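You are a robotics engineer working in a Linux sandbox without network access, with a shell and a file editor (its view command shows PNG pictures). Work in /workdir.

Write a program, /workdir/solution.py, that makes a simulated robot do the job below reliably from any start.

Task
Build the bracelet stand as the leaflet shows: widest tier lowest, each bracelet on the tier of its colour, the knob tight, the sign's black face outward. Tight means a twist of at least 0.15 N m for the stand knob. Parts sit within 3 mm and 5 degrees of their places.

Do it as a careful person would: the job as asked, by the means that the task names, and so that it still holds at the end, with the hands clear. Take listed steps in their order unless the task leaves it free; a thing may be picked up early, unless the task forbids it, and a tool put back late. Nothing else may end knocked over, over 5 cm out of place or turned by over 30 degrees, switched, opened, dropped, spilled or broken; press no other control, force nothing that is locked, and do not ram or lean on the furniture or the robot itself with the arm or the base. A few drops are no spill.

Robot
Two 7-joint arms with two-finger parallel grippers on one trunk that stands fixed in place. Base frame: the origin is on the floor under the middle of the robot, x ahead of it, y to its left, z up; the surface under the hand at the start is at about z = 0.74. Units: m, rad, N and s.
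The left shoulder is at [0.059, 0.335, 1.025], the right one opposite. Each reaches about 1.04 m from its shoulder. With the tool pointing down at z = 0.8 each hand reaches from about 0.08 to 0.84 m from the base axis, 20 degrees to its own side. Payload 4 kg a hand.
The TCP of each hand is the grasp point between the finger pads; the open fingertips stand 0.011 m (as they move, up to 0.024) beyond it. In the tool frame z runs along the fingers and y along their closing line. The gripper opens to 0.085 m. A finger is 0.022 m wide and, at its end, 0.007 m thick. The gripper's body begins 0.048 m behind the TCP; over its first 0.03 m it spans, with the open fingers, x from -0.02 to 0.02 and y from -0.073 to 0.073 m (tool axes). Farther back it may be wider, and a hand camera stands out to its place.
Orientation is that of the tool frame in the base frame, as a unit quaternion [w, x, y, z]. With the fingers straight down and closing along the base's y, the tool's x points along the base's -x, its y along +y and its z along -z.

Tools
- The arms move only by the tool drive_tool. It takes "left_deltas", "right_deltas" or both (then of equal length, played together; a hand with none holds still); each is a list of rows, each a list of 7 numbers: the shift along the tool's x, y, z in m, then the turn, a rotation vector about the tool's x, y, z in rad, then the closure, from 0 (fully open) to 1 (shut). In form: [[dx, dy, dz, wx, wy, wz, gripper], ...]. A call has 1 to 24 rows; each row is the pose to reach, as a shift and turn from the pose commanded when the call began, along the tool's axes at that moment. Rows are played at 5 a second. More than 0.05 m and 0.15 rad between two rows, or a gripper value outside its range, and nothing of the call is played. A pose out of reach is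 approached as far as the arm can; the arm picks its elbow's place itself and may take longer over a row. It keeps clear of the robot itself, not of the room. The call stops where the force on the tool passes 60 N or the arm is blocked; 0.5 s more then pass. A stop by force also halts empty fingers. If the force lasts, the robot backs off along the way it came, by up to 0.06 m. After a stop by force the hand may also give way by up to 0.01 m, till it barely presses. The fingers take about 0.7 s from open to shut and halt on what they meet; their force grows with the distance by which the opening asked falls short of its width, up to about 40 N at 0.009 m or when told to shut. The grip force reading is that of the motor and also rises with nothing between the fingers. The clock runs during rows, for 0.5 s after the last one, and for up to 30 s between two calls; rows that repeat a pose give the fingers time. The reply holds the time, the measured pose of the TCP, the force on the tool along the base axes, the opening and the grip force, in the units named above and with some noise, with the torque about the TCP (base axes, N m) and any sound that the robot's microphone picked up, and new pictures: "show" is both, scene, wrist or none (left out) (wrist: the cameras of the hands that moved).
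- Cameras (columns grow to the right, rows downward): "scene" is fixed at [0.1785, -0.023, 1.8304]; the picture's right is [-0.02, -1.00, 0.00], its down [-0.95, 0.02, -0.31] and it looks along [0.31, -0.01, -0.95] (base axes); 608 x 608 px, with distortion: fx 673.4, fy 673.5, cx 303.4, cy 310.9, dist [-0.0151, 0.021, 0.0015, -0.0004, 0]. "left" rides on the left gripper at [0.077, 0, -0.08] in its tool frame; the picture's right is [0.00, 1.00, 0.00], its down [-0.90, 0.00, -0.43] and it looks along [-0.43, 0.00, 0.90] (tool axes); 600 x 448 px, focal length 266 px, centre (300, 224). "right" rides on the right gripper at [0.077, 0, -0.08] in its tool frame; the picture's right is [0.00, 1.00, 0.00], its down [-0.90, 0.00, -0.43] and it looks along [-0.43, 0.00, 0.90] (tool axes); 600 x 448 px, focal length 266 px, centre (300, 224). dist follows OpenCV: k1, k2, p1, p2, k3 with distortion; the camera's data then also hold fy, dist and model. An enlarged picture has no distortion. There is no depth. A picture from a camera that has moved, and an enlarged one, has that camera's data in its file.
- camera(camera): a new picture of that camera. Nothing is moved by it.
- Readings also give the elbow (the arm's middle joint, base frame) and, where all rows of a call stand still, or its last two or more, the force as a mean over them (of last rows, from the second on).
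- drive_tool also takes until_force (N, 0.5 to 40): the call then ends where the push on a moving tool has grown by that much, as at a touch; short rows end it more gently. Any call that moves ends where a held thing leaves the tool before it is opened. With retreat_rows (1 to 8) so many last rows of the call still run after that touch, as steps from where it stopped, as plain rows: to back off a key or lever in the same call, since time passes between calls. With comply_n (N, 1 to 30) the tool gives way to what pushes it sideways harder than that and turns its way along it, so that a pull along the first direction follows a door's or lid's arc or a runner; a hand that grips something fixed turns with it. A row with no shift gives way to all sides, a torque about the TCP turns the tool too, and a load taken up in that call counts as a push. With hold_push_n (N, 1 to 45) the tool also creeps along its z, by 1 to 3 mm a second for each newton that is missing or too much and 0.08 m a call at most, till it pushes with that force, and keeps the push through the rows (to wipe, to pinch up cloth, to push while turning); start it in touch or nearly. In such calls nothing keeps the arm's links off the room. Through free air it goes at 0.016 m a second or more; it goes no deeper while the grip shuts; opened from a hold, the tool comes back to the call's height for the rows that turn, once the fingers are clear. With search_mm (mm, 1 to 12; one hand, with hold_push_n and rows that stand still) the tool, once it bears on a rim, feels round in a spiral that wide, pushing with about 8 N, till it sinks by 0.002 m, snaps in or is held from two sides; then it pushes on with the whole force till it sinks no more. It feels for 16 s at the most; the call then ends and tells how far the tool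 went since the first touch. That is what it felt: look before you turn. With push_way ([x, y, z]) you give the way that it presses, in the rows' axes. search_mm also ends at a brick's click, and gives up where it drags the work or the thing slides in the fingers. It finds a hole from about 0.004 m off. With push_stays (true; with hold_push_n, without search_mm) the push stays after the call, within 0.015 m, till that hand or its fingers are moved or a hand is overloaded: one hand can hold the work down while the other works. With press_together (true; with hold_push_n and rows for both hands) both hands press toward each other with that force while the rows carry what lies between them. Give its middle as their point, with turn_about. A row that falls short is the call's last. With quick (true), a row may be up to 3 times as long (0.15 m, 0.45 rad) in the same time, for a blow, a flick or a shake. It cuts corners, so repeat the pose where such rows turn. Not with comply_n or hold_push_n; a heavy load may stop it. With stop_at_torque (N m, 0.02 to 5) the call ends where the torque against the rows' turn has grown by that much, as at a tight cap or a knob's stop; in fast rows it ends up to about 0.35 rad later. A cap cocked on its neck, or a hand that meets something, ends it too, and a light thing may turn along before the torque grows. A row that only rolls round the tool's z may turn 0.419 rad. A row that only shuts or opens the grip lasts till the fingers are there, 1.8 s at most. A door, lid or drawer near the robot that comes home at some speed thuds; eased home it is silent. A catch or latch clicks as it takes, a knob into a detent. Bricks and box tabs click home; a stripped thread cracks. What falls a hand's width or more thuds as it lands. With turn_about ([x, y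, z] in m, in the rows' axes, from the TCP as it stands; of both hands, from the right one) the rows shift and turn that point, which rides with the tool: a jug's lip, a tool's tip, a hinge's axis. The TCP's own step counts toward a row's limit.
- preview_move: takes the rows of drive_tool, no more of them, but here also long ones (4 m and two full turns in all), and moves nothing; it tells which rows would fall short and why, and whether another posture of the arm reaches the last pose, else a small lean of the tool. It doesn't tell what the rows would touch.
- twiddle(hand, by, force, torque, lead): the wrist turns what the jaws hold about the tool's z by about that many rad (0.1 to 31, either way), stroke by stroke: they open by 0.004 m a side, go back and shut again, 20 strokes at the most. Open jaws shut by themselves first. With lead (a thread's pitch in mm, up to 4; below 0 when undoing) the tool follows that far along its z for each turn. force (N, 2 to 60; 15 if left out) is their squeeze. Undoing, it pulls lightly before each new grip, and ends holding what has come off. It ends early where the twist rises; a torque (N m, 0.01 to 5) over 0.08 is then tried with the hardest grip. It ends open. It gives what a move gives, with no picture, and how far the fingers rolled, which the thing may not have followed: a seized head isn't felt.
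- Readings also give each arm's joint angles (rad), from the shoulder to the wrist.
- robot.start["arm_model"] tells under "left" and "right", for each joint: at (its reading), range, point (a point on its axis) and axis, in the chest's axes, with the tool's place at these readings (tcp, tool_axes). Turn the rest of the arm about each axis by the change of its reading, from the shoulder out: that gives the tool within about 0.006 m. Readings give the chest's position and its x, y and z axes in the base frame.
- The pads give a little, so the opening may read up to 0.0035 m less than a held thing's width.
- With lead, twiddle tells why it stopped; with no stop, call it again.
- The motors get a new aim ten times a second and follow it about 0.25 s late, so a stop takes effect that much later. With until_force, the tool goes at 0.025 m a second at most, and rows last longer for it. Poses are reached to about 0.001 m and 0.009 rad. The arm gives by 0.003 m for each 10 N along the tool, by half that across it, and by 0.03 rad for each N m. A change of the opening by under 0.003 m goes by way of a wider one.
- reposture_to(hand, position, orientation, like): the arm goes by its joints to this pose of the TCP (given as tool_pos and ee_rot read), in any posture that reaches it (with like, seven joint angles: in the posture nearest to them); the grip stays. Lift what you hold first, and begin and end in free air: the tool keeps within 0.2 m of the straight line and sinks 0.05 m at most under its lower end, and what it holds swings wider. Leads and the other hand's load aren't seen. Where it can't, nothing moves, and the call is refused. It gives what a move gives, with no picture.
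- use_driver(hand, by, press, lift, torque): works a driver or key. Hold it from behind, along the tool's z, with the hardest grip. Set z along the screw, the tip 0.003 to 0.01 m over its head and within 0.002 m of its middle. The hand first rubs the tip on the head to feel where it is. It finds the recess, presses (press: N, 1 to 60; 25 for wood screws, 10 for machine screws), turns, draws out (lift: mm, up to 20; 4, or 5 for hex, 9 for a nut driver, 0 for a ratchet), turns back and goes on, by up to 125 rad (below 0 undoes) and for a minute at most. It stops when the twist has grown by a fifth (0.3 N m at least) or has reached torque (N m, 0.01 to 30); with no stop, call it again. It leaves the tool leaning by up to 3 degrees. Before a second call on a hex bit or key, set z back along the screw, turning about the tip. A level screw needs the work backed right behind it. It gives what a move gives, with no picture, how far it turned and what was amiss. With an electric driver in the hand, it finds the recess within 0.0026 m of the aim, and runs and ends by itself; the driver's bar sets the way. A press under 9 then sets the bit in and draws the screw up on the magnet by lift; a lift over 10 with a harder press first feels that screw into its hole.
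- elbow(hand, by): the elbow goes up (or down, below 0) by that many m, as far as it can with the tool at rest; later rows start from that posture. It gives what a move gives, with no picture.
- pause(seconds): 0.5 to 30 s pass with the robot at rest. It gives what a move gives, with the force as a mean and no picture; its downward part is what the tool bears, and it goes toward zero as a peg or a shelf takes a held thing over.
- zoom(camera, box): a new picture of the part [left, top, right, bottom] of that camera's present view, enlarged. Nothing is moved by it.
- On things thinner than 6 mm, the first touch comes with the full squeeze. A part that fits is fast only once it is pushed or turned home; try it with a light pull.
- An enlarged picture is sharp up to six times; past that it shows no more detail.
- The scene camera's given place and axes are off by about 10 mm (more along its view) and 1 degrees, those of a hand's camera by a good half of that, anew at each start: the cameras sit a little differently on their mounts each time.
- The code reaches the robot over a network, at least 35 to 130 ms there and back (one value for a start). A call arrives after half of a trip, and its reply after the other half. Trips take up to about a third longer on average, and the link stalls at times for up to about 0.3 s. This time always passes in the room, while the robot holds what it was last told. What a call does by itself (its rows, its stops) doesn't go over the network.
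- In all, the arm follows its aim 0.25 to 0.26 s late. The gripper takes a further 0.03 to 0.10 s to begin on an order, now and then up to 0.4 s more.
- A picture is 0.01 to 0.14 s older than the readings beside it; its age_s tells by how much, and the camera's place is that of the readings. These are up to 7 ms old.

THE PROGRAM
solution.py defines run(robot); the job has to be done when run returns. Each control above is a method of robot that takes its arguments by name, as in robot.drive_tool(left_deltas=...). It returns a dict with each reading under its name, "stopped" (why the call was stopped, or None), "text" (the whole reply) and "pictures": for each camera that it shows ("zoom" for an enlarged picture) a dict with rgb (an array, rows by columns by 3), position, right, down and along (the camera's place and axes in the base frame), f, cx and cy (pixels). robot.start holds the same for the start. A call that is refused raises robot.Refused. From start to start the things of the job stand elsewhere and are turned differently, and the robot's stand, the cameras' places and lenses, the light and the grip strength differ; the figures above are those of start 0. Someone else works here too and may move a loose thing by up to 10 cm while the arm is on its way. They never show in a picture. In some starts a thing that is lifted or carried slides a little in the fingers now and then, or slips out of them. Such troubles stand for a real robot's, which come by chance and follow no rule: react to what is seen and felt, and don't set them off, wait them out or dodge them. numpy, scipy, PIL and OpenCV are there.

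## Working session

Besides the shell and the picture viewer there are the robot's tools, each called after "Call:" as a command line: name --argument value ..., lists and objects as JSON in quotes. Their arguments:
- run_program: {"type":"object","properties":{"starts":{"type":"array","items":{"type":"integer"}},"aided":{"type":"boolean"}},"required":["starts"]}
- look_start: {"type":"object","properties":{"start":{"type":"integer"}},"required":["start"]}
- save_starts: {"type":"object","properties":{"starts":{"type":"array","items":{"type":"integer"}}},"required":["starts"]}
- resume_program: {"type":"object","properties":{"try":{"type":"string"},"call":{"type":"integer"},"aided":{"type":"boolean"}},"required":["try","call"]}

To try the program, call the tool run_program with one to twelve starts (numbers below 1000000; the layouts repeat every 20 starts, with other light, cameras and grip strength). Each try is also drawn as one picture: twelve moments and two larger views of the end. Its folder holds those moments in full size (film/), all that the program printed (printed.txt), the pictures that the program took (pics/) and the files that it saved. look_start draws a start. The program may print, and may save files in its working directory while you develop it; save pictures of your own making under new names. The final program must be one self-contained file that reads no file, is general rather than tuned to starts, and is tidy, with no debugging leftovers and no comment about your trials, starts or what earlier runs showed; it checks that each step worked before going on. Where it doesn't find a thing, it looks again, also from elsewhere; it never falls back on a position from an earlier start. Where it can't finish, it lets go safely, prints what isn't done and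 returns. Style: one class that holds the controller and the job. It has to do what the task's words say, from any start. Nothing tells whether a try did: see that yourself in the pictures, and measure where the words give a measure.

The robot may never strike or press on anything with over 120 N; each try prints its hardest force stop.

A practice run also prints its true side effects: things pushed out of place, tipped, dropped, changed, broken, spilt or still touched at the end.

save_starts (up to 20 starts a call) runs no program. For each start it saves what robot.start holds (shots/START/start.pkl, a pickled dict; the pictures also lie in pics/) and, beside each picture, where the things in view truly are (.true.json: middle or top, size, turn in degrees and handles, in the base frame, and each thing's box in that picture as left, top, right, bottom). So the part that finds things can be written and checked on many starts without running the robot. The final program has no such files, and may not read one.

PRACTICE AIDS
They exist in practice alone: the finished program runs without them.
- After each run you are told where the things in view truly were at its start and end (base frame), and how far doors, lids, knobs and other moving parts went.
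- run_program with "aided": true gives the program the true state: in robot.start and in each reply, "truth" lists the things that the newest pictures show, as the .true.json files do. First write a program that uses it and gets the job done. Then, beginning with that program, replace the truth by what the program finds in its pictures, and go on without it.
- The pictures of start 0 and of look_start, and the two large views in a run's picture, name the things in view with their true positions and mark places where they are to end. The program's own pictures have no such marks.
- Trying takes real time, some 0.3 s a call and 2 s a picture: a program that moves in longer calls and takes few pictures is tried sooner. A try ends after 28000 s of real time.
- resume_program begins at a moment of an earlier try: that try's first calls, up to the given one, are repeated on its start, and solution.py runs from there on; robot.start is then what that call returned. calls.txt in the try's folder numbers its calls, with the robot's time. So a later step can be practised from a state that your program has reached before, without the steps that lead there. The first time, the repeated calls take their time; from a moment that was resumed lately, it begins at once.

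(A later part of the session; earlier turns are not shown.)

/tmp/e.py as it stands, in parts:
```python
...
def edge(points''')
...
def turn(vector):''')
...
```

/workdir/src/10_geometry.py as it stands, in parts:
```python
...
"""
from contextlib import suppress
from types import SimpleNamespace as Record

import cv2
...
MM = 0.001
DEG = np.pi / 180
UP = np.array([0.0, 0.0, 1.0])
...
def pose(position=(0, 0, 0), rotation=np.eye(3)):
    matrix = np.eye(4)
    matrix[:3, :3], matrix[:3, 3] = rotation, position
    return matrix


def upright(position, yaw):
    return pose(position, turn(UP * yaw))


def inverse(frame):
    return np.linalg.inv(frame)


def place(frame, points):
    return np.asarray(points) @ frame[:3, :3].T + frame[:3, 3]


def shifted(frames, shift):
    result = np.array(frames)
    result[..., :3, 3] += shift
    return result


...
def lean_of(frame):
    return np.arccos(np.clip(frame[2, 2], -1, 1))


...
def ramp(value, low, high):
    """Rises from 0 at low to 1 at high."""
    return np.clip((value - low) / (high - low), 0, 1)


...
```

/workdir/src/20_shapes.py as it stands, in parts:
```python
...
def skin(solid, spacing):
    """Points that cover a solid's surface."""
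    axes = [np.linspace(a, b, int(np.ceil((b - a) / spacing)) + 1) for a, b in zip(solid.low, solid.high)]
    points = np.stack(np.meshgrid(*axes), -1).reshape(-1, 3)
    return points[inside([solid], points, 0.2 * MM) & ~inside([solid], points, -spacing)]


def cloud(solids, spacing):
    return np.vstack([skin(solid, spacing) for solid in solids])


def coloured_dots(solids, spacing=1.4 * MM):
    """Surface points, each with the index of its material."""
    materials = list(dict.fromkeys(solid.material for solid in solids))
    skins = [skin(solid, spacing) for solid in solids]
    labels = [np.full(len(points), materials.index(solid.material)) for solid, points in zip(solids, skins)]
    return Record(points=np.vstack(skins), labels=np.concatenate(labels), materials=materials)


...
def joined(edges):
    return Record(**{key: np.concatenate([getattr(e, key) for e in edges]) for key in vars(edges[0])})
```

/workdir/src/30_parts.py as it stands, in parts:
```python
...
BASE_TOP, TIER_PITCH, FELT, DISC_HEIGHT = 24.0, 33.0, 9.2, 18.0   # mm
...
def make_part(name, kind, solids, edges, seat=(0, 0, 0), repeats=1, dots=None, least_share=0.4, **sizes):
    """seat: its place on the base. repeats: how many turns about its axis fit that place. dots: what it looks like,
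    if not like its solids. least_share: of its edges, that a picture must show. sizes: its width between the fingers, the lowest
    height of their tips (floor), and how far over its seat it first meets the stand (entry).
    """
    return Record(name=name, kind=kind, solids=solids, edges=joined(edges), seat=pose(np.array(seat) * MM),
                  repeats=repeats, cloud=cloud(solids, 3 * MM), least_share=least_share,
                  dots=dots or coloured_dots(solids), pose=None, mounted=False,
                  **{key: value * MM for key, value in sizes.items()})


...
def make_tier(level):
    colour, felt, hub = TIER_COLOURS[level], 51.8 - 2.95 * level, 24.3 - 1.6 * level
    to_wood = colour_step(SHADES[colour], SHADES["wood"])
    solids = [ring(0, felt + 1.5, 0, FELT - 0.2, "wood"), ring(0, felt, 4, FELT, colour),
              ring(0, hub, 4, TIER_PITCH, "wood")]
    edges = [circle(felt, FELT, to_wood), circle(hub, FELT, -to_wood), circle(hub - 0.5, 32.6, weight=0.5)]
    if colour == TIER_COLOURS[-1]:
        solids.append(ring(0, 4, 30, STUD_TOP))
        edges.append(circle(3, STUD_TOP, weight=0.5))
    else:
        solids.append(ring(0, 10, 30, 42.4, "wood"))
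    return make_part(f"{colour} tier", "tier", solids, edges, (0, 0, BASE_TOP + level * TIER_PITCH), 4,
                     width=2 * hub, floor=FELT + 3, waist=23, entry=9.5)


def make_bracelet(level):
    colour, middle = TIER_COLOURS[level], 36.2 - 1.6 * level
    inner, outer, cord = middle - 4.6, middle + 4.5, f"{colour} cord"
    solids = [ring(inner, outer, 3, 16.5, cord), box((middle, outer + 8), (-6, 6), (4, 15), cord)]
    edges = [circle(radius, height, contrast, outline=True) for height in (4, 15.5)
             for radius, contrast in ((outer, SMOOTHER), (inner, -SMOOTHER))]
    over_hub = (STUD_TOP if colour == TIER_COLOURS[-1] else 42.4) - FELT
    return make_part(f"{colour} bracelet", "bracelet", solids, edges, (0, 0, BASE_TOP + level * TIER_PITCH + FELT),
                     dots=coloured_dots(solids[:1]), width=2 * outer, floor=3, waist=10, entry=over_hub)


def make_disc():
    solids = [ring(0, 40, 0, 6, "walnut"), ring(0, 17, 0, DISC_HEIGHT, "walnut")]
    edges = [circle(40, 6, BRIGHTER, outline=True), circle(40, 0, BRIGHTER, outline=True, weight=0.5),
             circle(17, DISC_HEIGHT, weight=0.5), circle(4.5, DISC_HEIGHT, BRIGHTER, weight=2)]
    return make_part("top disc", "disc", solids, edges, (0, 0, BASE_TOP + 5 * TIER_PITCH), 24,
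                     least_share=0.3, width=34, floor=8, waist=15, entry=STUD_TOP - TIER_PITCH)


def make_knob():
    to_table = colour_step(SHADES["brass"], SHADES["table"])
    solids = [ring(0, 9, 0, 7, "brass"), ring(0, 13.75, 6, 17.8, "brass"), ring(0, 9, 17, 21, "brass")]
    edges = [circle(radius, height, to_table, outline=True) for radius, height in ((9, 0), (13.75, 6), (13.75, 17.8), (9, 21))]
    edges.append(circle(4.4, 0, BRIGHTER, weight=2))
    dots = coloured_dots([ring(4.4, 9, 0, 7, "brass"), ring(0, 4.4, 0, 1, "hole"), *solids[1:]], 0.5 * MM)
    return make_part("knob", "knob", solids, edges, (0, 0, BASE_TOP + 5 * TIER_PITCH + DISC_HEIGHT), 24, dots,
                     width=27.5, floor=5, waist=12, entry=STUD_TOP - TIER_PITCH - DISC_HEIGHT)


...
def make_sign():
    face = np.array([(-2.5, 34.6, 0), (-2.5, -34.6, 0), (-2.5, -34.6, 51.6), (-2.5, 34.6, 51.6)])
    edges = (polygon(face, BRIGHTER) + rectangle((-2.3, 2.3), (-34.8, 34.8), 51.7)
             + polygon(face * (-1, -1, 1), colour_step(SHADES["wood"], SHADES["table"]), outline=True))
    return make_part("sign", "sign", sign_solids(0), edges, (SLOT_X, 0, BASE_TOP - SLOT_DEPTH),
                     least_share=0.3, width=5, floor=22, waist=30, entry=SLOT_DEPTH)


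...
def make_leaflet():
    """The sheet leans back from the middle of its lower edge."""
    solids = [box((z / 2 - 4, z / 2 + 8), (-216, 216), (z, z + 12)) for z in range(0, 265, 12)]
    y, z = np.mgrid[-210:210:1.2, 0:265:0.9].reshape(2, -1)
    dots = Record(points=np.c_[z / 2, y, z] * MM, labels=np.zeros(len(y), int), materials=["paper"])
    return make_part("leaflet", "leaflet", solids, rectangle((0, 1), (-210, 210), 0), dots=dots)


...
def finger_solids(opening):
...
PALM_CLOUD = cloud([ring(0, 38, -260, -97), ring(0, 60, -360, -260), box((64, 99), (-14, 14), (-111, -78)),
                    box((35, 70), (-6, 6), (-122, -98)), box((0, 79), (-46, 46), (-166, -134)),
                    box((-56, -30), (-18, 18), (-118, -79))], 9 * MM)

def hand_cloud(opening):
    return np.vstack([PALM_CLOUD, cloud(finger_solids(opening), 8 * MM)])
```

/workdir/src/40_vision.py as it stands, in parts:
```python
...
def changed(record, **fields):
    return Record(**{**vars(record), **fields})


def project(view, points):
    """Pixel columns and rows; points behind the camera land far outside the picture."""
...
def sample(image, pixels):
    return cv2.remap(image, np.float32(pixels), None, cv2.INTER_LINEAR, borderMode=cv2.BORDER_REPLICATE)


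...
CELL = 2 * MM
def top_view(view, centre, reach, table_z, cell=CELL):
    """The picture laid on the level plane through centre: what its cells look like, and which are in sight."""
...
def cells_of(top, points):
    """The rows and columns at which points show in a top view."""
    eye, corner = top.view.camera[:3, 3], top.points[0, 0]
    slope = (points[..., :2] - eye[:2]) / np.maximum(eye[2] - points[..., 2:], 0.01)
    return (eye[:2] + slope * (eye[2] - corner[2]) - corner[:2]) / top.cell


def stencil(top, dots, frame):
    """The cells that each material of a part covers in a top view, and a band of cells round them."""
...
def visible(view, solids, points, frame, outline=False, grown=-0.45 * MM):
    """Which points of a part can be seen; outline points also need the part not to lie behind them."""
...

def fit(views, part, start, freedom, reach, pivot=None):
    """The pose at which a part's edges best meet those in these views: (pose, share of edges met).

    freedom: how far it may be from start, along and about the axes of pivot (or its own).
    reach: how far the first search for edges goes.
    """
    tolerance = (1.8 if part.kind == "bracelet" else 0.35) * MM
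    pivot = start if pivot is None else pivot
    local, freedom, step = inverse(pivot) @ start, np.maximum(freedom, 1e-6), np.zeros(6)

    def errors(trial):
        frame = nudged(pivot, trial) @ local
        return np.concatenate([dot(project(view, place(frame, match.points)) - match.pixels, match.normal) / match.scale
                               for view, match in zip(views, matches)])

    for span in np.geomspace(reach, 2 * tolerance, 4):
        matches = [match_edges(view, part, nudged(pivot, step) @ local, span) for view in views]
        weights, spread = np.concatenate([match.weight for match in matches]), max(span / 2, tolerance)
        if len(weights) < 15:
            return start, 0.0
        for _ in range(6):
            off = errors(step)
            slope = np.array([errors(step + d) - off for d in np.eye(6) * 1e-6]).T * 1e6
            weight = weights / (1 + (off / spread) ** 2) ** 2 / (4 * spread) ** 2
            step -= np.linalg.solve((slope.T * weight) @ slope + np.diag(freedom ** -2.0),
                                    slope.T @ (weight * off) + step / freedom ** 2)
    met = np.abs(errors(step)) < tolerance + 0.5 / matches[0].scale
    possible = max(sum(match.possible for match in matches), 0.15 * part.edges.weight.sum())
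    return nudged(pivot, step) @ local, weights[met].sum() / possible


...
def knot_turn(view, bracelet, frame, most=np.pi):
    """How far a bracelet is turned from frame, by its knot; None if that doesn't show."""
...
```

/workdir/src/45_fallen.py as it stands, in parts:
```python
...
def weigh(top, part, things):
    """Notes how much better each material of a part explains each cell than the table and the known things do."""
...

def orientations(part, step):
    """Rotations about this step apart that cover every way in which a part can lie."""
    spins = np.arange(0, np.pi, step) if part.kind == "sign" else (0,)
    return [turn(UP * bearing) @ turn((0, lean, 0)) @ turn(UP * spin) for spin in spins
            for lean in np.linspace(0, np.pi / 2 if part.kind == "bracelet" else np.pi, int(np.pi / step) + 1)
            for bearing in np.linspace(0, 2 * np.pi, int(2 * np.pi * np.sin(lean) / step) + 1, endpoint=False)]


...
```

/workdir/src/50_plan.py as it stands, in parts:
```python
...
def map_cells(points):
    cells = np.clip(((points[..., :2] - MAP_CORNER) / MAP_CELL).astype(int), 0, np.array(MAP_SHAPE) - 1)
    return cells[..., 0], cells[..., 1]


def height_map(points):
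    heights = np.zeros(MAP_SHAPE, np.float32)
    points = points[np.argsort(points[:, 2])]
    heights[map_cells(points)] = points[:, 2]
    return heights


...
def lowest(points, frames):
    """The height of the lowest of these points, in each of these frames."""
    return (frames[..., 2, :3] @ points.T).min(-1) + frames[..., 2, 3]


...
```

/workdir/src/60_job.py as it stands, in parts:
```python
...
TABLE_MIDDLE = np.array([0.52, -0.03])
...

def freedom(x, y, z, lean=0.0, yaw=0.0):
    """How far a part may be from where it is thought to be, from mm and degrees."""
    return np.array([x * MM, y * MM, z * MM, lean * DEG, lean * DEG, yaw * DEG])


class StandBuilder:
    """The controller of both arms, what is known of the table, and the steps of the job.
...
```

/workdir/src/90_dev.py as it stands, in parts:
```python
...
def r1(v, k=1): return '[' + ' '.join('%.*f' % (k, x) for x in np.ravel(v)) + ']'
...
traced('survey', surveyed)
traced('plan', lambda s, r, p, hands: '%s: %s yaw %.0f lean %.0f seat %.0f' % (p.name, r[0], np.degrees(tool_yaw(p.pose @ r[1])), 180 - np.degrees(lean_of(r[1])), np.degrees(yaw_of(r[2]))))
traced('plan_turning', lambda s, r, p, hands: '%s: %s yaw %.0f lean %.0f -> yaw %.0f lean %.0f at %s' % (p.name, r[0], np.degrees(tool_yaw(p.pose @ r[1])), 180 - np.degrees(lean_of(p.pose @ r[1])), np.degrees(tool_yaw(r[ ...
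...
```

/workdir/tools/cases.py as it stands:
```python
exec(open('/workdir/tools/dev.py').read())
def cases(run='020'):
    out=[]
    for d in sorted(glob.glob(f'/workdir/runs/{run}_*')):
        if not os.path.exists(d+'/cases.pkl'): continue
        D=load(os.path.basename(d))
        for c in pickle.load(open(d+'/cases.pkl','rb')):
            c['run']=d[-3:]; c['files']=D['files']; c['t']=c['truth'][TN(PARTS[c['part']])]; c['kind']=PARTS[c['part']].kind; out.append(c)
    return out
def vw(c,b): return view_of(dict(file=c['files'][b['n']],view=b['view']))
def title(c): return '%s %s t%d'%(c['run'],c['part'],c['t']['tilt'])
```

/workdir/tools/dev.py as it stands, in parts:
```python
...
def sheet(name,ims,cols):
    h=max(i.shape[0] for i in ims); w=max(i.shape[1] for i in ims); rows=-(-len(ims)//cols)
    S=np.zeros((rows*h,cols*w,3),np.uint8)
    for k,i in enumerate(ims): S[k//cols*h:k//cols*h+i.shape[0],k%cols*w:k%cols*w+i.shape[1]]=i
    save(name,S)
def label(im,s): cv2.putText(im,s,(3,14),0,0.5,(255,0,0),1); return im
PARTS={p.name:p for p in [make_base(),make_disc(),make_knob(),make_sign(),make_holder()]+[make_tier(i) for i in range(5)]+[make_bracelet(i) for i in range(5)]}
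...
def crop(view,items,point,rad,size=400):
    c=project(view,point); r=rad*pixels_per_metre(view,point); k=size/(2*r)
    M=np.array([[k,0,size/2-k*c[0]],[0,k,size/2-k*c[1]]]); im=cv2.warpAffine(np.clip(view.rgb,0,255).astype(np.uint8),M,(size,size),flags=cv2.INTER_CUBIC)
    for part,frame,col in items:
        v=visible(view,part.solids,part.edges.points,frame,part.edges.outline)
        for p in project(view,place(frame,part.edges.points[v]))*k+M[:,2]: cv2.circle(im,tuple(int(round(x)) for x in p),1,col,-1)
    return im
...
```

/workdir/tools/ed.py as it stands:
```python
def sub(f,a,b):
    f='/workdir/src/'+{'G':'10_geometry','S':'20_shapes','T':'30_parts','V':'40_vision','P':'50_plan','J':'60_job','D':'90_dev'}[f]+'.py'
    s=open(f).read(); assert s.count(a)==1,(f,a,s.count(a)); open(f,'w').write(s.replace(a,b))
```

```bash
cd /workdir && python3 - <<'E'
f='/workdir/src/45_fallen.py'; s=open(f).read()
a=s.index('def orientations')
s=s[:a]+'''def whereabouts(top, part, heights, earlier=None):
    """Where on these heights most of a lost part's colours show, rather near where it was lost: (score, spot).

    What looks as it did in an earlier view of the same camera counts less.
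    """
    evidence = np.max(list(top.gains.values()), 0).clip(0, 1)
    if earlier:
        change = cv2.GaussianBlur(np.log(top.view.rgb + 12) - np.log(earlier.rgb + 12), (0, 0), 1)
        evidence *= 0.3 + 0.7 * ramp(sample(np.abs(change).max(-1), top.pixels), 0.04, 0.12)
    spots = np.dstack([top.points[..., :2], heights[map_cells(top.points)] + 0.012])
    blur = 0.6 * np.abs(part.cloud[:, :2]).max() / top.cell
    scores = sample(cv2.GaussianBlur(evidence, (0, 0), blur), cells_of(top, spots)[..., ::-1])
    distance = np.linalg.norm(spots[..., :2] - part.lost[:2, 3], axis=-1)
    best = np.unravel_index(np.argmax(scores / (1 + (distance / 0.25) ** 2)), scores.shape)
    return scores[best], spots[best]


'''+s[a:]
open(f,'w').write(s)
E
cat > /tmp/loc.py <<'E'
exec(open('/workdir/tools/cases.py').read())
import sys
PARTS['leaflet']=make_leaflet()
def known(c): return [changed(PARTS[n],pose=p) for n,p in c['poses'].items() if p is not None]
for c in cases():
    part=changed(PARTS[c['part']],lost=pose(c['spot'])); v=vw(c,c['after']); z=c['table_z']; th=known(c)
    v.covers=[(t.solids,t.pose) for t in th if t.kind=='leaflet']
    top=weigh(top_view(v,np.r_[TABLE_MIDDLE,z+0.012],0.66,z),part,[t for t in th if t.kind!='leaflet'])
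    heights=np.maximum(height_map(np.vstack([place(t.pose,t.cloud) for t in th if t.kind!='leaflet'])),z)
    out=[]
    for e in (vw(c,c['before']),None):
        s,spot=whereabouts(top,part,heights,e); d=spot-c['t']['centre']; out.append('%.2f %s %s'%(s,r1(d*1e3,0).ljust(16),'BAD' if np.linalg.norm(d[:2])>0.03 else '   '))
    far=np.linalg.norm(top.points[...,:2]-c['t']['centre'][:2],axis=-1)>0.1
    for g in top.gains.values(): g*=far
    print(title(c).ljust(26),*out,'absent: %.2f %.2f'%(whereabouts(top,part,heights,vw(c,c['before']))[0],whereabouts(top,part,heights)[0]),'fell %.0f'%(np.linalg.norm(c['spot'][:2]-c['t']['centre'][:2])*1e3))
E
python3 /tmp/loc.py | sort -k2,3
```

```text
201 knob t0                0.73 [-1 4 2]             0.73 [-1 4 2]             absent: 0.07 0.23 fell 1
203 knob t0                0.69 [-1 5 2]             0.69 [-1 5 2]             absent: 0.10 0.33 fell 3
207 knob t0                0.71 [0 6 2]              0.71 [0 6 2]              absent: 0.12 0.38 fell 3
208 knob t0                0.66 [0 0 2]              0.66 [0 0 2]              absent: 0.10 0.32 fell 3
210 knob t0                0.67 [2 2 2]              0.67 [2 2 2]              absent: 0.12 0.39 fell 1
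211 knob t0                0.70 [0 4 2]              0.70 [0 4 2]              absent: 0.11 0.37 fell 1
213 knob t0                0.65 [8 8 -23]            0.65 [8 8 -23]            absent: 0.09 0.30 fell 2
214 knob t0                0.70 [2 4 2]              0.71 [2 4 2]              absent: 0.12 0.39 fell 1
205 knob t154              0.77 [0 2 -1]             0.77 [0 2 -1]             absent: 0.09 0.29 fell 105
200 knob t180              0.80 [-3 3 2]             0.80 [-3 3 2]             absent: 0.12 0.40 fell 39
202 knob t180              0.70 [2 0 2]              0.70 [2 0 2]              absent: 0.20 0.67 fell 14
209 knob t84               0.80 [-1 2 -1]            0.80 [-1 2 -1]            absent: 0.09 0.28 fell 57
200 pink bracelet t44      0.33 [5 -1 -7]            0.33 [5 -1 -7]            absent: 0.00 0.00 fell 14
210 pink bracelet t32      0.29 [3 5 -12]            0.29 [3 5 -12]            absent: 0.00 0.01 fell 11
214 pink bracelet t15      0.31 [3 1 -4]             0.31 [3 1 -4]             absent: 0.00 0.00 fell 7
201 pink tier t13          0.66 [4 0 -19]            0.66 [4 0 -19]            absent: 0.03 0.08 fell 5
202 pink tier t31          0.59 [-1 2 -30]           0.59 [-1 2 -30]           absent: 0.03 0.09 fell 23
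203 pink tier t0           0.67 [0 1 -9]             0.67 [0 1 -9]             absent: 0.02 0.06 fell 1
207 pink tier t23          0.60 [0 -4 -25]           0.60 [0 -4 -25]           absent: 0.02 0.07 fell 35
208 pink tier t12          0.70 [1 -3 -19]           0.70 [1 -3 -19]           absent: 0.15 0.50 fell 4
211 pink tier t14          0.63 [1 2 -20]            0.63 [1 2 -20]            absent: 0.01 0.04 fell 3
213 pink tier t18          0.68 [5 5 -24]            0.68 [5 5 -24]            absent: 0.03 0.08 fell 11
201 purple bracelet t0     0.20 [-2 5 3]             0.20 [-2 5 3]             absent: 0.00 0.00 fell 5
202 purple bracelet t13    0.19 [2 6 -4]             0.19 [2 6 -4]             absent: 0.00 0.00 fell 7
200 purple tier t30        0.47 [6 -6 -25]           0.47 [6 -6 -25]           absent: 0.01 0.05 fell 16
203 purple tier t11        0.62 [-3 -1 -19]          0.62 [-3 -1 -19]          absent: 0.02 0.06 fell 26
205 purple tier t14        0.69 [6 6 -22]            0.70 [6 6 -22]            absent: 0.03 0.09 fell 5
207 purple tier t0         0.61 [5 3 -23]            0.62 [5 3 -23]            absent: 0.01 0.03 fell 4
209 purple tier t29        0.50 [6 -5 -24]           0.50 [6 -5 -24]           absent: 0.01 0.05 fell 34
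210 purple tier t19        0.58 [-11 -12 10]         0.59 [-11 -12 10]         absent: 0.02 0.06 fell 61
211 purple tier t27        0.51 [13 1 -23]           0.51 [13 1 -23]           absent: 0.01 0.03 fell 63
214 purple tier t4         0.69 [5 -1 -30]           0.69 [5 -1 -30]           absent: 0.02 0.07 fell 0
208 sign t0                0.31 [5 -1 -14]           0.31 [5 -1 -14]           absent: 0.24 0.79 fell 74
213 sign t0                0.37 [4 3 -15]            0.37 [4 3 -15]            absent: 0.29 0.96 fell 53
214 sign t0                0.35 [4 -1 -14]           0.35 [4 -1 -14]           absent: 0.16 0.54 fell 53
200 sign t102              0.47 [-5 -3 4]            0.47 [-5 -3 4]            absent: 0.21 0.69 fell 94
211 sign t180              0.25 [4 -4 -14]           0.95 [-364 114 -23]   BAD absent: 0.29 0.95 fell 129
201 sign t58               0.57 [0 1 -4]             0.57 [0 1 -4]             absent: 0.29 0.95 fell 26
210 sign t72               0.43 [9 -7 2]             0.43 [9 -7 2]             absent: 0.28 0.93 fell 111
207 sign t75               0.55 [6 1 3]              0.55 [6 1 3]              absent: 0.29 0.95 fell 81
202 sign t90               0.37 [8 7 -23]            0.38 [8 7 -23]            absent: 0.29 0.96 fell 80
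205 sign t90               0.63 [1 1 10]             0.63 [1 1 10]             absent: 0.29 0.97 fell 42
209 sign t90               0.33 [9 -3 -23]           0.33 [9 -3 -23]           absent: 0.28 0.95 fell 127
203 sign t91               0.46 [-5 -3 1]            0.46 [-5 -3 1]            absent: 0.28 0.93 fell 89
208 teal bracelet t42      0.35 [4 0 -17]            0.35 [4 0 -17]            absent: 0.00 0.00 fell 8
209 teal bracelet t15      0.22 [5 -10 -14]          0.22 [5 -10 -14]          absent: 0.00 0.00 fell 8
200 teal tier t14          0.58 [-2 -1 -21]          0.58 [-2 -1 -21]          absent: 0.02 0.06 fell 4
203 teal tier t11          0.65 [1 -4 -18]           0.65 [1 -4 -18]           absent: 0.01 0.04 fell 5
213 teal tier t13          0.63 [0 -5 -21]           0.63 [0 -5 -21]           absent: 0.02 0.08 fell 5
200 top disc t20           0.75 [0 -2 -10]           0.75 [0 -2 -10]           absent: 0.16 0.54 fell 10
201 top disc t0            0.16 [-21 21 -39]         0.55 [-227 13 -39]    BAD absent: 0.16 0.55 fell 2
202 top disc t10           0.26 [37 -5 -28]      BAD 0.26 [37 -3 -28]      BAD absent: 0.17 0.55 fell 13
203 top disc t0            0.16 [-311 102 -21]   BAD 0.53 [-311 102 -21]   BAD absent: 0.16 0.53 fell 3
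205 top disc t30           0.77 [8 -1 -15]           0.77 [10 -1 -15]          absent: 0.16 0.52 fell 20
207 top disc t7            0.69 [8 -6 -26]           0.69 [8 -6 -26]           absent: 0.16 0.55 fell 11
208 top disc t0            0.15 [-201 77 -21]    BAD 0.50 [-201 77 -21]    BAD absent: 0.15 0.50 fell 2
209 top disc t22           0.72 [1 5 -11]            0.72 [1 5 -11]            absent: 0.13 0.44 fell 6
210 top disc t35           0.68 [-1 4 -9]            0.68 [-1 4 -9]            absent: 0.16 0.55 fell 21
211 top disc t14           0.72 [-1 1 -6]            0.73 [-1 1 -6]            absent: 0.14 0.46 fell 10
214 top disc t34           0.51 [-2 5 -18]           0.51 [-4 7 -18]           absent: 0.14 0.48 fell 16
203 white bracelet t37     0.28 [-2 4 -5]            0.31 [-4 6 -14]           absent: 0.03 0.09 fell 13
213 white bracelet t0      0.29 [-10 -4 2]           0.36 [-8 -6 2]            absent: 0.03 0.06 fell 13
200 white tier t3          0.65 [8 0 -45]            0.65 [8 0 -45]            absent: 0.21 0.70 fell 20
202 white tier t0          0.65 [2 1 -37]            0.65 [2 1 -37]            absent: 0.27 0.90 fell 1
205 white tier t126        0.78 [-7 -5 -9]           0.78 [-7 -5 -9]           absent: 0.26 0.86 fell 90
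207 white tier t92         0.32 [5 20 -5]            0.72 [-207 40 -29]    BAD absent: 0.21 0.72 fell 76
208 white tier t22         0.64 [-13 6 -33]          0.64 [-13 6 -33]          absent: 0.12 0.54 fell 12
210 white tier t28         0.46 [-4 -3 -35]          0.59 [-120 51 -35]    BAD absent: 0.17 0.58 fell 17
211 white tier t48         0.21 [5 2 -40]            0.59 [-209 -140 -40]  BAD absent: 0.18 0.59 fell 52
205 yellow bracelet t21    0.21 [-6 -2 9]            0.21 [-6 -2 9]            absent: 0.04 0.14 fell 8
201 yellow tier t50        0.44 [13 17 -29]          0.44 [13 17 -29]          absent: 0.02 0.07 fell 10
202 yellow tier t7         0.69 [-6 2 -24]           0.69 [-6 2 -24]           absent: 0.04 0.10 fell 2
208 yellow tier t145       0.68 [7 -8 -9]            0.68 [7 -8 -9]            absent: 0.17 0.46 fell 117
213 yellow tier t36        0.42 [3 9 -25]            0.42 [3 9 -25]            absent: 0.02 0.08 fell 8
214 yellow tier t25        0.68 [11 4 -28]           0.68 [11 4 -28]           absent: 0.05 0.16 fell 30
```

```bash
cd /workdir && cp -r src src_020 && cat > src/45_fallen.py <<'E'
# ---------------------------------------------------------------- a lost part, which may lie anyhow

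def weigh(top, part, things):
    """Notes how much better each material of a part explains each cell than the table and the known things do."""
    def region(points):
        image = np.zeros_like(top.seen)
        image[tuple(np.round(cells_of(top, points)).astype(int).clip(0, len(image) - 1).T)] = 1
        return cv2.dilate(image, np.ones((int(2 * MM / top.cell) * 2 + 1,) * 2))

    usual, in_front = np.zeros((2, *top.seen.shape))
    for thing in things:
        for solid in thing.solids:
            points = place(thing.pose, skin(solid, 2 * MM))
            usual = np.maximum(usual, region(points) * top.maps.get(solid.material, 0))
            in_front = np.maximum(in_front, region(points[points[:, 2] > top.points[0, 0, 2]]))
    top.gains = {}
    for name in filter(None, part.dots.materials):
        look, table = top.maps[name], top.maps["table"] * (name != "white")
        gain = look - np.maximum(usual, table * (1 - look))
        top.gains[name] = np.float32(np.maximum(gain, 0.8 * in_front - 1) * top.seen)
    return top


def whereabouts(top, part, heights, earlier=None):
    """Where on these heights most of a part's colours show, rather near its last place: (score, spot).

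    What looks as it did in an earlier view of the same camera counts less.
    """
    evidence = np.max(list(top.gains.values()), 0).clip(0, 1)
    if earlier:
        change = cv2.GaussianBlur(np.log(top.view.rgb + 12) - np.log(earlier.rgb + 12), (0, 0), 1)
        evidence *= 0.15 + 0.85 * ramp(sample(np.abs(change).max(-1), top.pixels), 0.04, 0.12)
    spots = np.dstack([top.points[..., :2], heights[map_cells(top.points)]])
    evidence = cv2.GaussianBlur(evidence, (0, 0), 0.6 * part.radius / top.cell)
    scores = sample(evidence, cells_of(top, spots + UP * 0.012)[..., ::-1])
    distance = np.linalg.norm(spots[..., :2] - part.pose[:2, 3], axis=-1)
    best = np.unravel_index(np.argmax((scores + 0.1) / (1 + (distance / 0.25) ** 2)), scores.shape)
    return scores[best], spots[best]


def orientations(part, step):
    """Rotations about this step apart that cover every look that a part can have."""
    spins = np.arange(0, np.pi, step) if part.kind == "sign" else (0,)
    return [turn(UP * bearing) @ turn((0, lean, 0)) @ turn(UP * spin) for spin in spins
            for lean in np.linspace(0, np.pi / 2 if part.kind == "bracelet" else np.pi, int(np.pi / step) + 1)
            for bearing in np.linspace(0, 2 * np.pi, int(2 * np.pi * np.sin(lean) / step) + 1, endpoint=False)]


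def match_in_space(tops, part, rotations, centre, reach, table_z):
    """For each rotation, where within reach of centre a part best explains these top views: (score, pose), best first."""
    steps = np.linspace(-reach, reach, 21)
    spots = centre + np.stack(np.meshgrid(steps, steps, steps), -1).reshape(21, -1, 3)
    results = []
    for rotation in rotations:
        frame, score = pose(centre - rotation @ part.middle, rotation), 0
        for top in tops:
            total = sum(cv2.filter2D(top.gains[name], -1, np.float32(region), borderType=cv2.BORDER_CONSTANT)
                        for name, region in stencil(top, part.dots, frame)[0].items())
            origin = (frame[:2, 3] - top.points[0, 0, :2]) / top.cell
            score += sample(total, (origin + cells_of(top, spots) - cells_of(top, centre))[..., ::-1])
        over = lowest(part.cloud, frame) + spots[..., 2] - centre[2] - table_z
        score *= ramp(over, -6 * MM, -MM) / (1 + np.abs(over))
        best = np.unravel_index(np.argmax(score), score.shape)
        results.append((score[best], shifted(frame, spots[best] - centre)))
    return sorted(results, key=lambda result: -result[0])


def likely_poses(tops, part, table_z):
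    """The best upright pose of a part near its supposed place, and the best that differ from it: (score, pose)."""
    axes = np.s_[:3, :3] if part.kind == "sign" else np.s_[:3, 2]
    rough = match_in_space(tops, part, orientations(part, 22 * DEG), place(part.pose, part.middle), 0.04, table_z)
    kept = [next(frame for _, frame in rough if lean_of(frame) < DEG)]
    for _, frame in rough:
        if len(kept) < 5 and all(np.abs(frame[axes] - other[axes]).max() > 0.6 for other in kept):
            kept.append(frame)
    turns = [vector for vector in np.mgrid[-1:2, -1:2, -1:2].reshape(3, -1).T if part.kind == "sign" or not vector[2]]
    for frame in kept:
        for step, reach in ((12, 12), (8, 8), (4, 5), (2, 5)):
            rotations = [frame[:3, :3] @ turn(vector * step * DEG) for vector in turns]
            score, frame = match_in_space(tops, part, rotations, place(frame, part.middle), reach * MM, table_z)[0]
        yield score, frame


def lettering(view, sign, frame):
    """How strongly the heading shows under the sign's top edge."""
    y, z = np.mgrid[-25:25:0.4, 38:47:0.4]
    points = np.dstack([np.full_like(y, -2.6), y, z]) * MM
    strip = sample(np.log(view.rgb.mean(-1) + 12), project(view, place(frame, points)))
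    shown = visible(view, sign.solids, points.reshape(-1, 3), frame)
    return (cv2.morphologyEx(strip, cv2.MORPH_TOPHAT, np.ones((9, 9))).ravel() * shown).mean()


def pose_of_lost(tops, zooms, part, table_z):
    """The pose that best explains these top views and enlarged views of a part."""
    free, results = freedom(3, 3, 3, 8, 8 * (part.kind == "sign")), []
    for score, frame in likely_poses(tops, part, table_z):
        found, share = fit(zooms, part, frame, free, 3 * MM, frame @ pose(part.middle))
        results.append((score * (1 + share), found))
    found = max(results, key=lambda result: result[0])[1]
    if part.kind == "bracelet":
        return found @ upright((0, 0, 0), next(filter(None, (knot_turn(view, part, found) for view in zooms)), 0))
    if part.kind == "sign":
        # If the lettering doesn't show, the sign is taken to have turned as little as it can.
        return max(found, found @ pose(2 * part.middle, turn((np.pi, 0, 0))), key=lambda frame: (
            max(lettering(view, part, frame) for view in zooms) + 0.01 * frame[:3, 2] @ part.pose[:3, 2]))
    return found
E
python3 - <<'E'
exec(open('/workdir/tools/ed.py').read())
sub('T','''    return Record(name=name, kind=kind, solids=solids, edges=joined(edges), seat=pose(np.array(seat) * MM),
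                  repeats=repeats, cloud=cloud(solids, 3 * MM), least_share=least_share,
                  dots=dots or coloured_dots(solids), pose=None, mounted=False,
                  **{key: value * MM for key, value in sizes.items()})''','''    points = cloud(solids, 3 * MM)
    return Record(name=name, kind=kind, solids=solids, edges=joined(edges), seat=pose(np.array(seat) * MM),
                  repeats=repeats, least_share=least_share, dots=dots or coloured_dots(solids), cloud=points,
                  radius=np.abs(points[:, :2]).max(), middle=UP * (points[:, 2].min() + points[:, 2].max()) / 2,
                  pose=None, mounted=False, lost=False, setbacks=0, **{key: value * MM for key, value in sizes.items()})''')
sub('T','floor=FELT + 3, waist=23,','floor=FELT + 3,')
sub('T','floor=3, waist=10,','floor=3,')
sub('T','floor=8, waist=15,','floor=8,')
sub('T','floor=5, waist=12,','floor=5, waist=14,')
sub('T','floor=22, waist=30,','floor=22, waist=26,')
sub('T','''def hand_cloud(opening):
    return np.vstack([PALM_CLOUD, cloud(finger_solids(opening), 8 * MM)])''','''@lru_cache
def finger_cloud(opening):
    return cloud(finger_solids(opening), 8 * MM)


def hand_cloud(opening):
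    return np.vstack([PALM_CLOUD, finger_cloud(opening)])''')
sub('G','from contextlib import suppress\n','from contextlib import suppress\nfrom functools import lru_cache\n')
sub('J','''def freedom(x, y, z, lean=0.0, yaw=0.0):
    """How far a part may be from where it is thought to be, from mm and degrees."""
    return np.array([x * MM, y * MM, z * MM, lean * DEG, lean * DEG, yaw * DEG])


''','')
sub('V','''def fit(views, part, start, freedom, reach, pivot=None):''','''def freedom(x, y, z, lean=0.0, yaw=0.0):
    """How far a part may be from where it is thought to be, from mm and degrees."""
    return np.array([x * MM, y * MM, z * MM, lean * DEG, lean * DEG, yaw * DEG])


def fit(views, part, start, free, reach, pivot=None):''')
sub('V','    freedom: how far it may','    free: how far it may')
sub('V','local, freedom, step = inverse(pivot) @ start, np.maximum(freedom, 1e-6)','local, free, step = inverse(pivot) @ start, np.maximum(free, 1e-6)')
sub('V','np.diag(freedom ** -2.0)','np.diag(free ** -2.0)')
sub('V','step / freedom ** 2','step / free ** 2')
E
cat > /tmp/six.py <<'E'
exec(open('/workdir/tools/cases.py').read())
import sys
PARTS['leaflet']=make_leaflet()
def known(c): return [changed(PARTS[n],pose=p) for n,p in c['poses'].items() if p is not None]
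ims=[]; rng=np.random.default_rng(0)
for c in cases():
    if c['kind'] not in sys.argv[1]: continue
    part=changed(PARTS[c['part']],pose=pose(c['spot'])); z=c['table_z']; al=known(c); t0=time.time(); th=[t for t in al if t.kind!='leaflet']
    v=vw(c,c['after']); v.covers=[(t.solids,t.pose) for t in al if t.kind=='leaflet']
    heights=np.maximum(height_map(np.vstack([place(t.pose,t.cloud) for t in th])),z)
    s,spot=whereabouts(weigh(top_view(v,np.r_[TABLE_MIDDLE,z+0.012],0.66,z),part,th),part,heights,vw(c,c['before']))
    part.pose=pose(spot); centre=place(part.pose,part.middle)
    views=[vw(c,b) for b in c['views']]; zooms=[vw(c,b) for b in c['zooms']]
    cell=0.0007 if part.kind=='knob' else CELL
    tops=[weigh(top_view(v,centre,70*cell,z,cell),part,th) for v in views]
    f=pose_of_lost(tops,zooms,part,z); e=place(f,part.middle)-c['t']['centre']
    more='letters '+r1([max(lettering(v,part,g) for v in zooms) for g in (f,f@pose(2*part.middle,turn((np.pi,0,0))))],3) if part.kind=='sign' else ''
    print(title(c).ljust(24),'s %.2f'%s,r1((centre-c['t']['centre'])*1e3,0).ljust(14),'err',r1(e*1e3,0),'lean %.0f'%np.degrees(lean_of(f)),more,'%.0fs'%(time.time()-t0),flush=True)
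    pickle.dump(f,open('/tmp/f_%s_%s.pkl'%(c['run'],c['part']),'wb'))
    for v in views: ims.append(label(crop(v,[(part,f,(0,255,0))],np.array(c['t']['centre']),1.5*np.abs(part.cloud[:,:2]).max()+0.008,200),title(c)))
sheet(sys.argv[2],ims,9)
E
(python3 /tmp/six.py knob,sign /tmp/a.png > /tmp/o1.txt 2>&1 &) ; timeout 560 python3 /tmp/six.py tier,disc,bracelet /tmp/b.png > /tmp/o2.txt 2>&1; cat /tmp/o1.txt /tmp/o2.txt
```

```text
200 knob t180            s 0.80 [-3 3 0]       err [-0 0 0] lean 179  14s
200 sign t102            s 0.47 [-5 -5 18]     err [1 -0 -1] lean 102 letters [0.662 0.016] 50s
201 knob t0              s 0.73 [-1 4 0]       err [-1 1 -0] lean 2  17s
201 sign t58             s 0.57 [0 1 10]       err [-0 -1 -1] lean 58 letters [0.000 0.000] 54s
202 knob t180            s 0.70 [2 0 0]        err [1 0 0] lean 179  12s
202 sign t90             s 0.37 [8 7 -9]       err [-0 0 0] lean 90 letters [0.642 0.015] 48s
203 knob t0              s 0.69 [-1 5 0]       err [-0 -0 0] lean 1  17s
203 sign t91             s 0.46 [-5 -3 15]     err [-75 -73 -55] lean 36 letters [0.000 0.000] 54s
205 knob t154            s 0.77 [0 2 -2]       err [-0 -0 1] lean 152  14s
205 sign t90             s 0.63 [1 1 24]       err [0 0 1] lean 87 letters [0.000 0.000] 42s
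207 knob t0              s 0.71 [0 6 1]        err [-0 0 0] lean 1  11s
207 sign t75             s 0.55 [6 1 17]       err [0 0 -1] lean 75 letters [0.000 0.000] 43s
208 knob t0              s 0.66 [0 0 0]        err [-1 -0 2] lean 26  11s
208 sign t0              s 0.31 [5 -1 -0]      err [-0 0 -0] lean 1 letters [0.780 0.016] 47s
209 knob t84             s 0.79 [-3 2 -2]      err [-0 1 1] lean 81  12s
209 sign t90             s 0.33 [9 -3 -9]      err [0 -0 -0] lean 90 letters [0.671 0.015] 47s
210 knob t0              s 0.67 [2 2 0]        err [-0 -1 2] lean 34  14s
210 sign t72             s 0.43 [7 -9 16]      err [-0 1 -1] lean 74 letters [0.000 0.000] 45s
200 teal tier t14        s 0.58 [-2 -1 -12]    err [-1 0 -1] lean 14  18s
200 pink bracelet t44    s 0.33 [5 -1 -9]      err [2 1 1] lean 37  13s
200 top disc t20         s 0.75 [0 -2 -13]     err [1 -0 -0] lean 20  10s
200 white tier t3        s 0.65 [8 0 -26]      err [-0 -0 0] lean 3  14s
200 purple tier t30      s 0.47 [6 -6 -16]     err [0 -1 -1] lean 31  20s
201 yellow tier t50      s 0.45 [13 17 -20]    err [0 -0 -0] lean 50  14s
201 purple bracelet t0   s 0.20 [-2 5 0]       err [1 -1 -1] lean 1  9s
201 top disc t0          s 0.16 [-21 21 -42]   err [-6 1 -14] lean 174  10s
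201 pink tier t13        s 0.66 [4 0 -10]      err [-0 -0 -1] lean 13  19s
202 pink tier t31        s 0.59 [-1 2 -21]     err [-0 -0 -1] lean 31  17s
202 purple bracelet t13  s 0.19 [2 6 -6]       err [-0 -2 -1] lean 13  13s
202 top disc t10         s 0.25 [25 -7 -7]     err [12 -5 -26] lean 152  12s
202 white tier t0        s 0.65 [2 1 -18]      err [0 -0 -1] lean 0  14s
202 yellow tier t7       s 0.70 [-4 2 -15]     err [0 0 -0] lean 7  20s
203 purple tier t11      s 0.62 [-3 -1 -10]    err [0 0 -0] lean 11  24s
203 white bracelet t37   s 0.27 [-2 4 -7]      err [-2 -0 1] lean 35  17s
203 top disc t0          s 0.00 [-3 -26 -0]    err [0 0 0] lean 0  14s
203 teal tier t11        s 0.65 [1 -4 -9]      err [-0 0 0] lean 11  19s
203 pink tier t0         s 0.67 [0 1 0]        err [0 -0 0] lean 0  14s
205 white tier t126      s 0.78 [-7 -5 10]     err [0 -0 0] lean 126  14s
205 yellow bracelet t21  s 0.21 [-6 -2 6]      err [2 -0 0] lean 22  10s
205 top disc t30         s 0.77 [8 -1 -18]     err [-0 0 0] lean 29  8s
205 purple tier t14      s 0.69 [6 6 -13]      err [0 0 -0] lean 14  13s
207 white tier t92       s 0.32 [5 20 14]      err [-65 -50 -56] lean 36  13s
207 top disc t7          s 0.69 [8 -6 -29]     err [3 -4 -16] lean 174  9s
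207 purple tier t0       s 0.61 [5 3 -14]      err [0 1 0] lean 0  18s
207 pink tier t23        s 0.60 [-2 -4 -16]    err [0 0 0] lean 24  19s
208 white tier t22       s 0.64 [-13 6 -14]    err [-0 -0 -1] lean 23  15s
208 teal bracelet t42    s 0.35 [4 0 -20]      err [-0 1 1] lean 42  13s
208 top disc t0          s 0.08 [-13 -11 -24]  err [0 0 -0] lean 0  9s
208 pink tier t12        s 0.70 [1 -3 -10]     err [-0 0 -1] lean 12  11s
208 yellow tier t145     s 0.67 [5 -8 -0]      err [0 -0 1] lean 146  14s
209 purple tier t29      s 0.50 [6 -5 -15]     err [-1 -0 -0] lean 29  15s
209 teal bracelet t15    s 0.22 [5 -10 -16]    err [-2 1 -0] lean 15  12s
209 top disc t22         s 0.72 [1 5 -14]      err [1 8 -12] lean 165  11s
210 white tier t28       s 0.47 [-4 -3 -16]    err [-0 -0 0] lean 28  15s
210 pink bracelet t32    s 0.29 [3 5 -14]      err [-2 -2 1] lean 31  15s
210 top disc t35         s 0.68 [-1 4 -12]     err [-0 -0 -0] lean 35  12s
210 purple tier t19      s 0.58 [-11 -12 19]   err [0 -0 -1] lean 20  14s
```

```bash
cd /workdir && cat > /tmp/kn.py <<'E'
exec(open('/workdir/tools/cases.py').read())
import sys
PARTS['leaflet']=make_leaflet()
def known(c): return [changed(PARTS[n],pose=p) for n,p in c['poses'].items() if p is not None and n!='leaflet']
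ims=[]
for c in cases():
    if c['run']+' '+c['part'] not in sys.argv[1:]: continue
    part=PARTS[c['part']]; z=c['table_z']; centre=np.array(c['t']['centre'])
    for b in c['views']:
        v=vw(c,b); top=weigh(top_view(v,centre,0.14,z),part,known(c))
        ims.append(label(np.uint8(np.clip(sample(v.rgb,cv2.resize(top.pixels,(282,282))),0,255)),title(c)))
        for n in (list(top.gains)*2)[:2]: ims.append(label(cv2.cvtColor(cv2.resize(np.uint8(np.clip(top.gains[n]*127+128,0,255)),(282,282)),cv2.COLOR_GRAY2RGB),n))
sheet('/tmp/a.png',[cv2.resize(i,(190,190)) for i in ims],9)
E
cat /tmp/o1.txt | tail -6; python3 /tmp/kn.py "203 sign" "207 white tier" "201 top disc" "207 top disc" "202 top disc"
```

```text
208 sign t0              s 0.31 [5 -1 -0]      err [-0 0 -0] lean 1 letters [0.780 0.016] 47s
209 knob t84             s 0.79 [-3 2 -2]      err [-0 1 1] lean 81  12s
209 sign t90             s 0.33 [9 -3 -9]      err [0 -0 -0] lean 90 letters [0.671 0.015] 47s
210 knob t0              s 0.67 [2 2 0]        err [-0 -1 2] lean 34  14s
210 sign t72             s 0.43 [7 -9 16]      err [-0 1 -1] lean 74 letters [0.000 0.000] 45s
211 knob t0              s 0.70 [0 4 0]        err [0 0 1] lean 2  12s
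```

View /tmp/a.png

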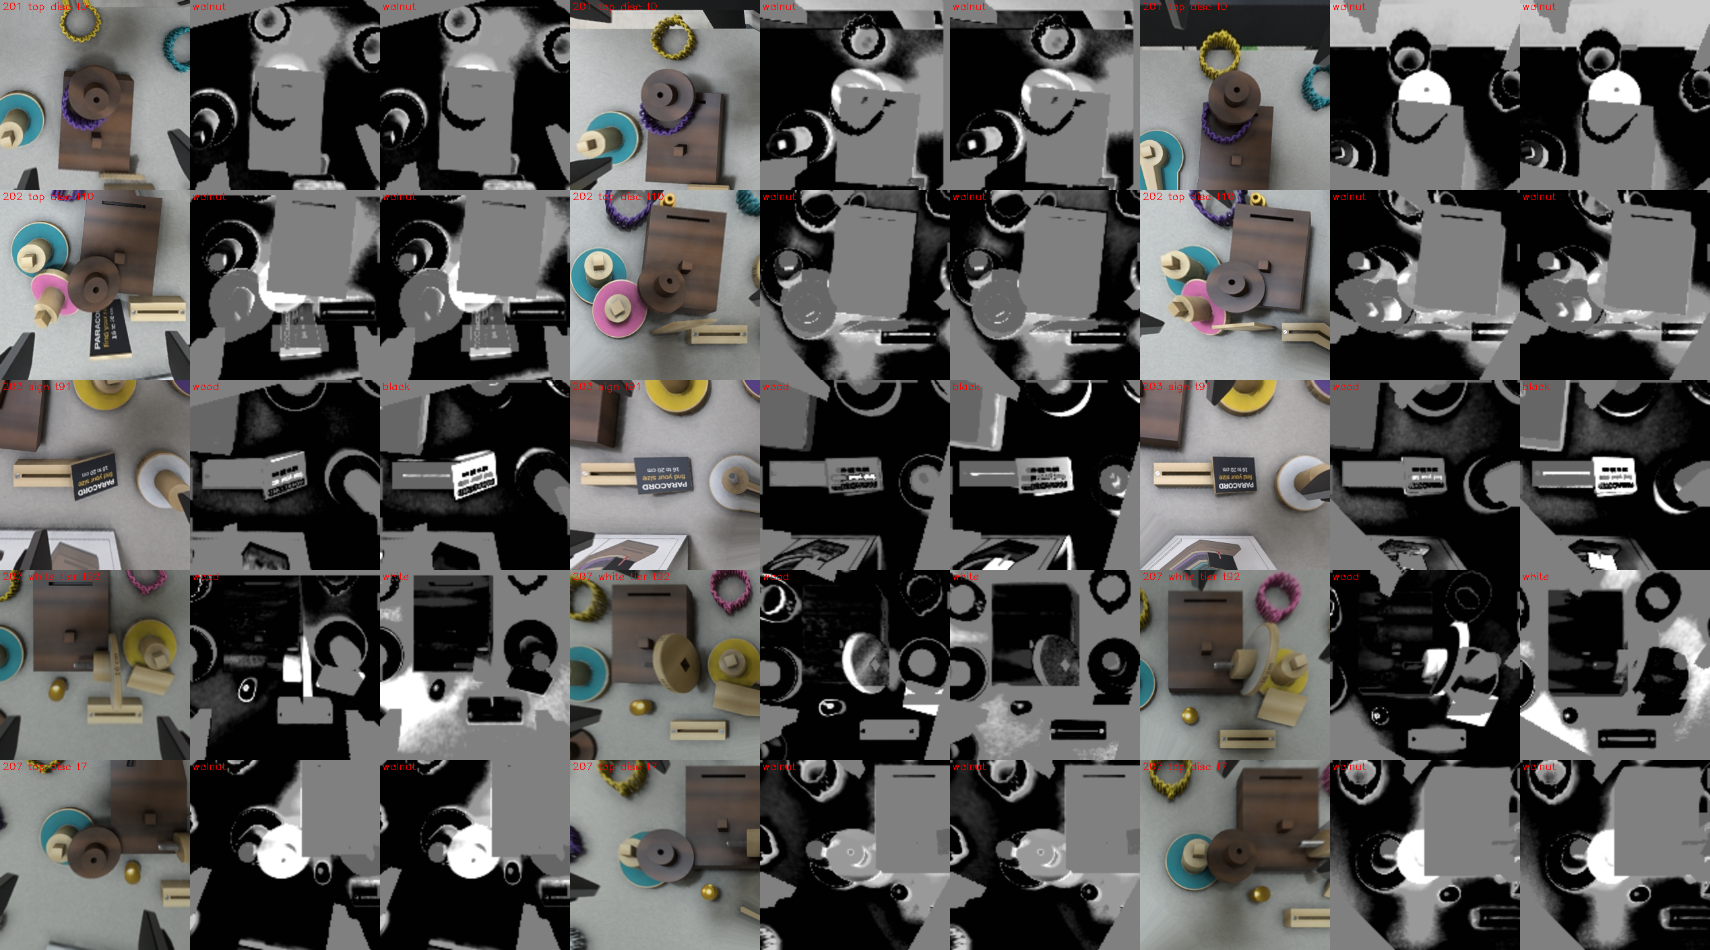

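```bash
cd /workdir && cat > /tmp/d.py <<'E'
exec(open('/workdir/tools/cases.py').read())
import sys
PARTS['leaflet']=make_leaflet()
def known(c): return [changed(PARTS[n],pose=p) for n,p in c['poses'].items() if p is not None and n!='leaflet']
for c in cases():
    if c['run']+' '+c['part'] not in sys.argv[1:]: continue
    part=changed(PARTS[c['part']]); z=c['table_z']; centre=np.array(c['t']['centre'])+[-0.005,-0.003,0.015]; part.pose=pose(centre-part.middle)
    tops=[weigh(top_view(vw(c,b),centre,0.14,z),part,known(c)) for b in c['views']]
    rough=match_in_space(tops, part, orientations(part, 22 * DEG), centre, 0.04, z)
    print(c['t'])
    for s,f in rough[:5]: print(s,r1((place(f,part.middle)-c['t']['centre'])*1e3),np.degrees(lean_of(f)))
E
python3 /tmp/d.py "203 sign" "207 white tier"; tail -7 /tmp/o1.txt
```

```text
{'name': 'size sign', 'centre': [0.659, 0.047, 0.751], 'size': [0.07, 0.005, 0.052], 'yaw': -84.0, 'tilt': 91, 'foot_top_z': [0.74, 0.762]}
-0.0 [-45.0 -43.0 -25.0] 0.0
-0.0 [-45.0 -43.0 -25.0] 22.500000000000004
-0.0 [-45.0 -43.0 -25.0] 22.500000000000004
-0.0 [-45.0 -43.0 -25.0] 22.500000000000004
-0.0 [-45.0 -43.0 -25.0] 22.500000000000004
{'name': 'white tier', 'centre': [0.449, -0.06, 0.781], 'size': [0.083, 0.083, 0.062], 'yaw': 178.0, 'tilt': 92, 'foot_top_z': [0.722, 0.841]}
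-0.0 [-45.0 -43.0 -25.0] 0.0
-0.0 [-45.0 -43.0 -25.0] 22.500000000000004
-0.0 [-45.0 -43.0 -25.0] 22.500000000000004
-0.0 [-45.0 -43.0 -25.0] 22.500000000000004
-0.0 [-45.0 -43.0 -25.0] 22.500000000000004
210 knob t0              s 0.67 [2 2 0]        err [-0 -1 2] lean 34  14s
210 sign t72             s 0.43 [7 -9 16]      err [-0 1 -1] lean 74 letters [0.000 0.000] 45s
211 knob t0              s 0.70 [0 4 0]        err [0 0 1] lean 2  12s
211 sign t180            s 0.26 [4 -4 0]       err [-0 -0 -0] lean 179 letters [0.139 0.021] 39s
213 knob t0              s 0.65 [8 8 -24]      err [-0 0 1] lean 7  10s
213 sign t0              s 0.38 [4 1 -1]       err [-0 -0 0] lean 0 letters [0.617 0.016] 46s
214 knob t0              s 0.70 [2 4 0]        err [0 -0 1] lean 42  11s
```

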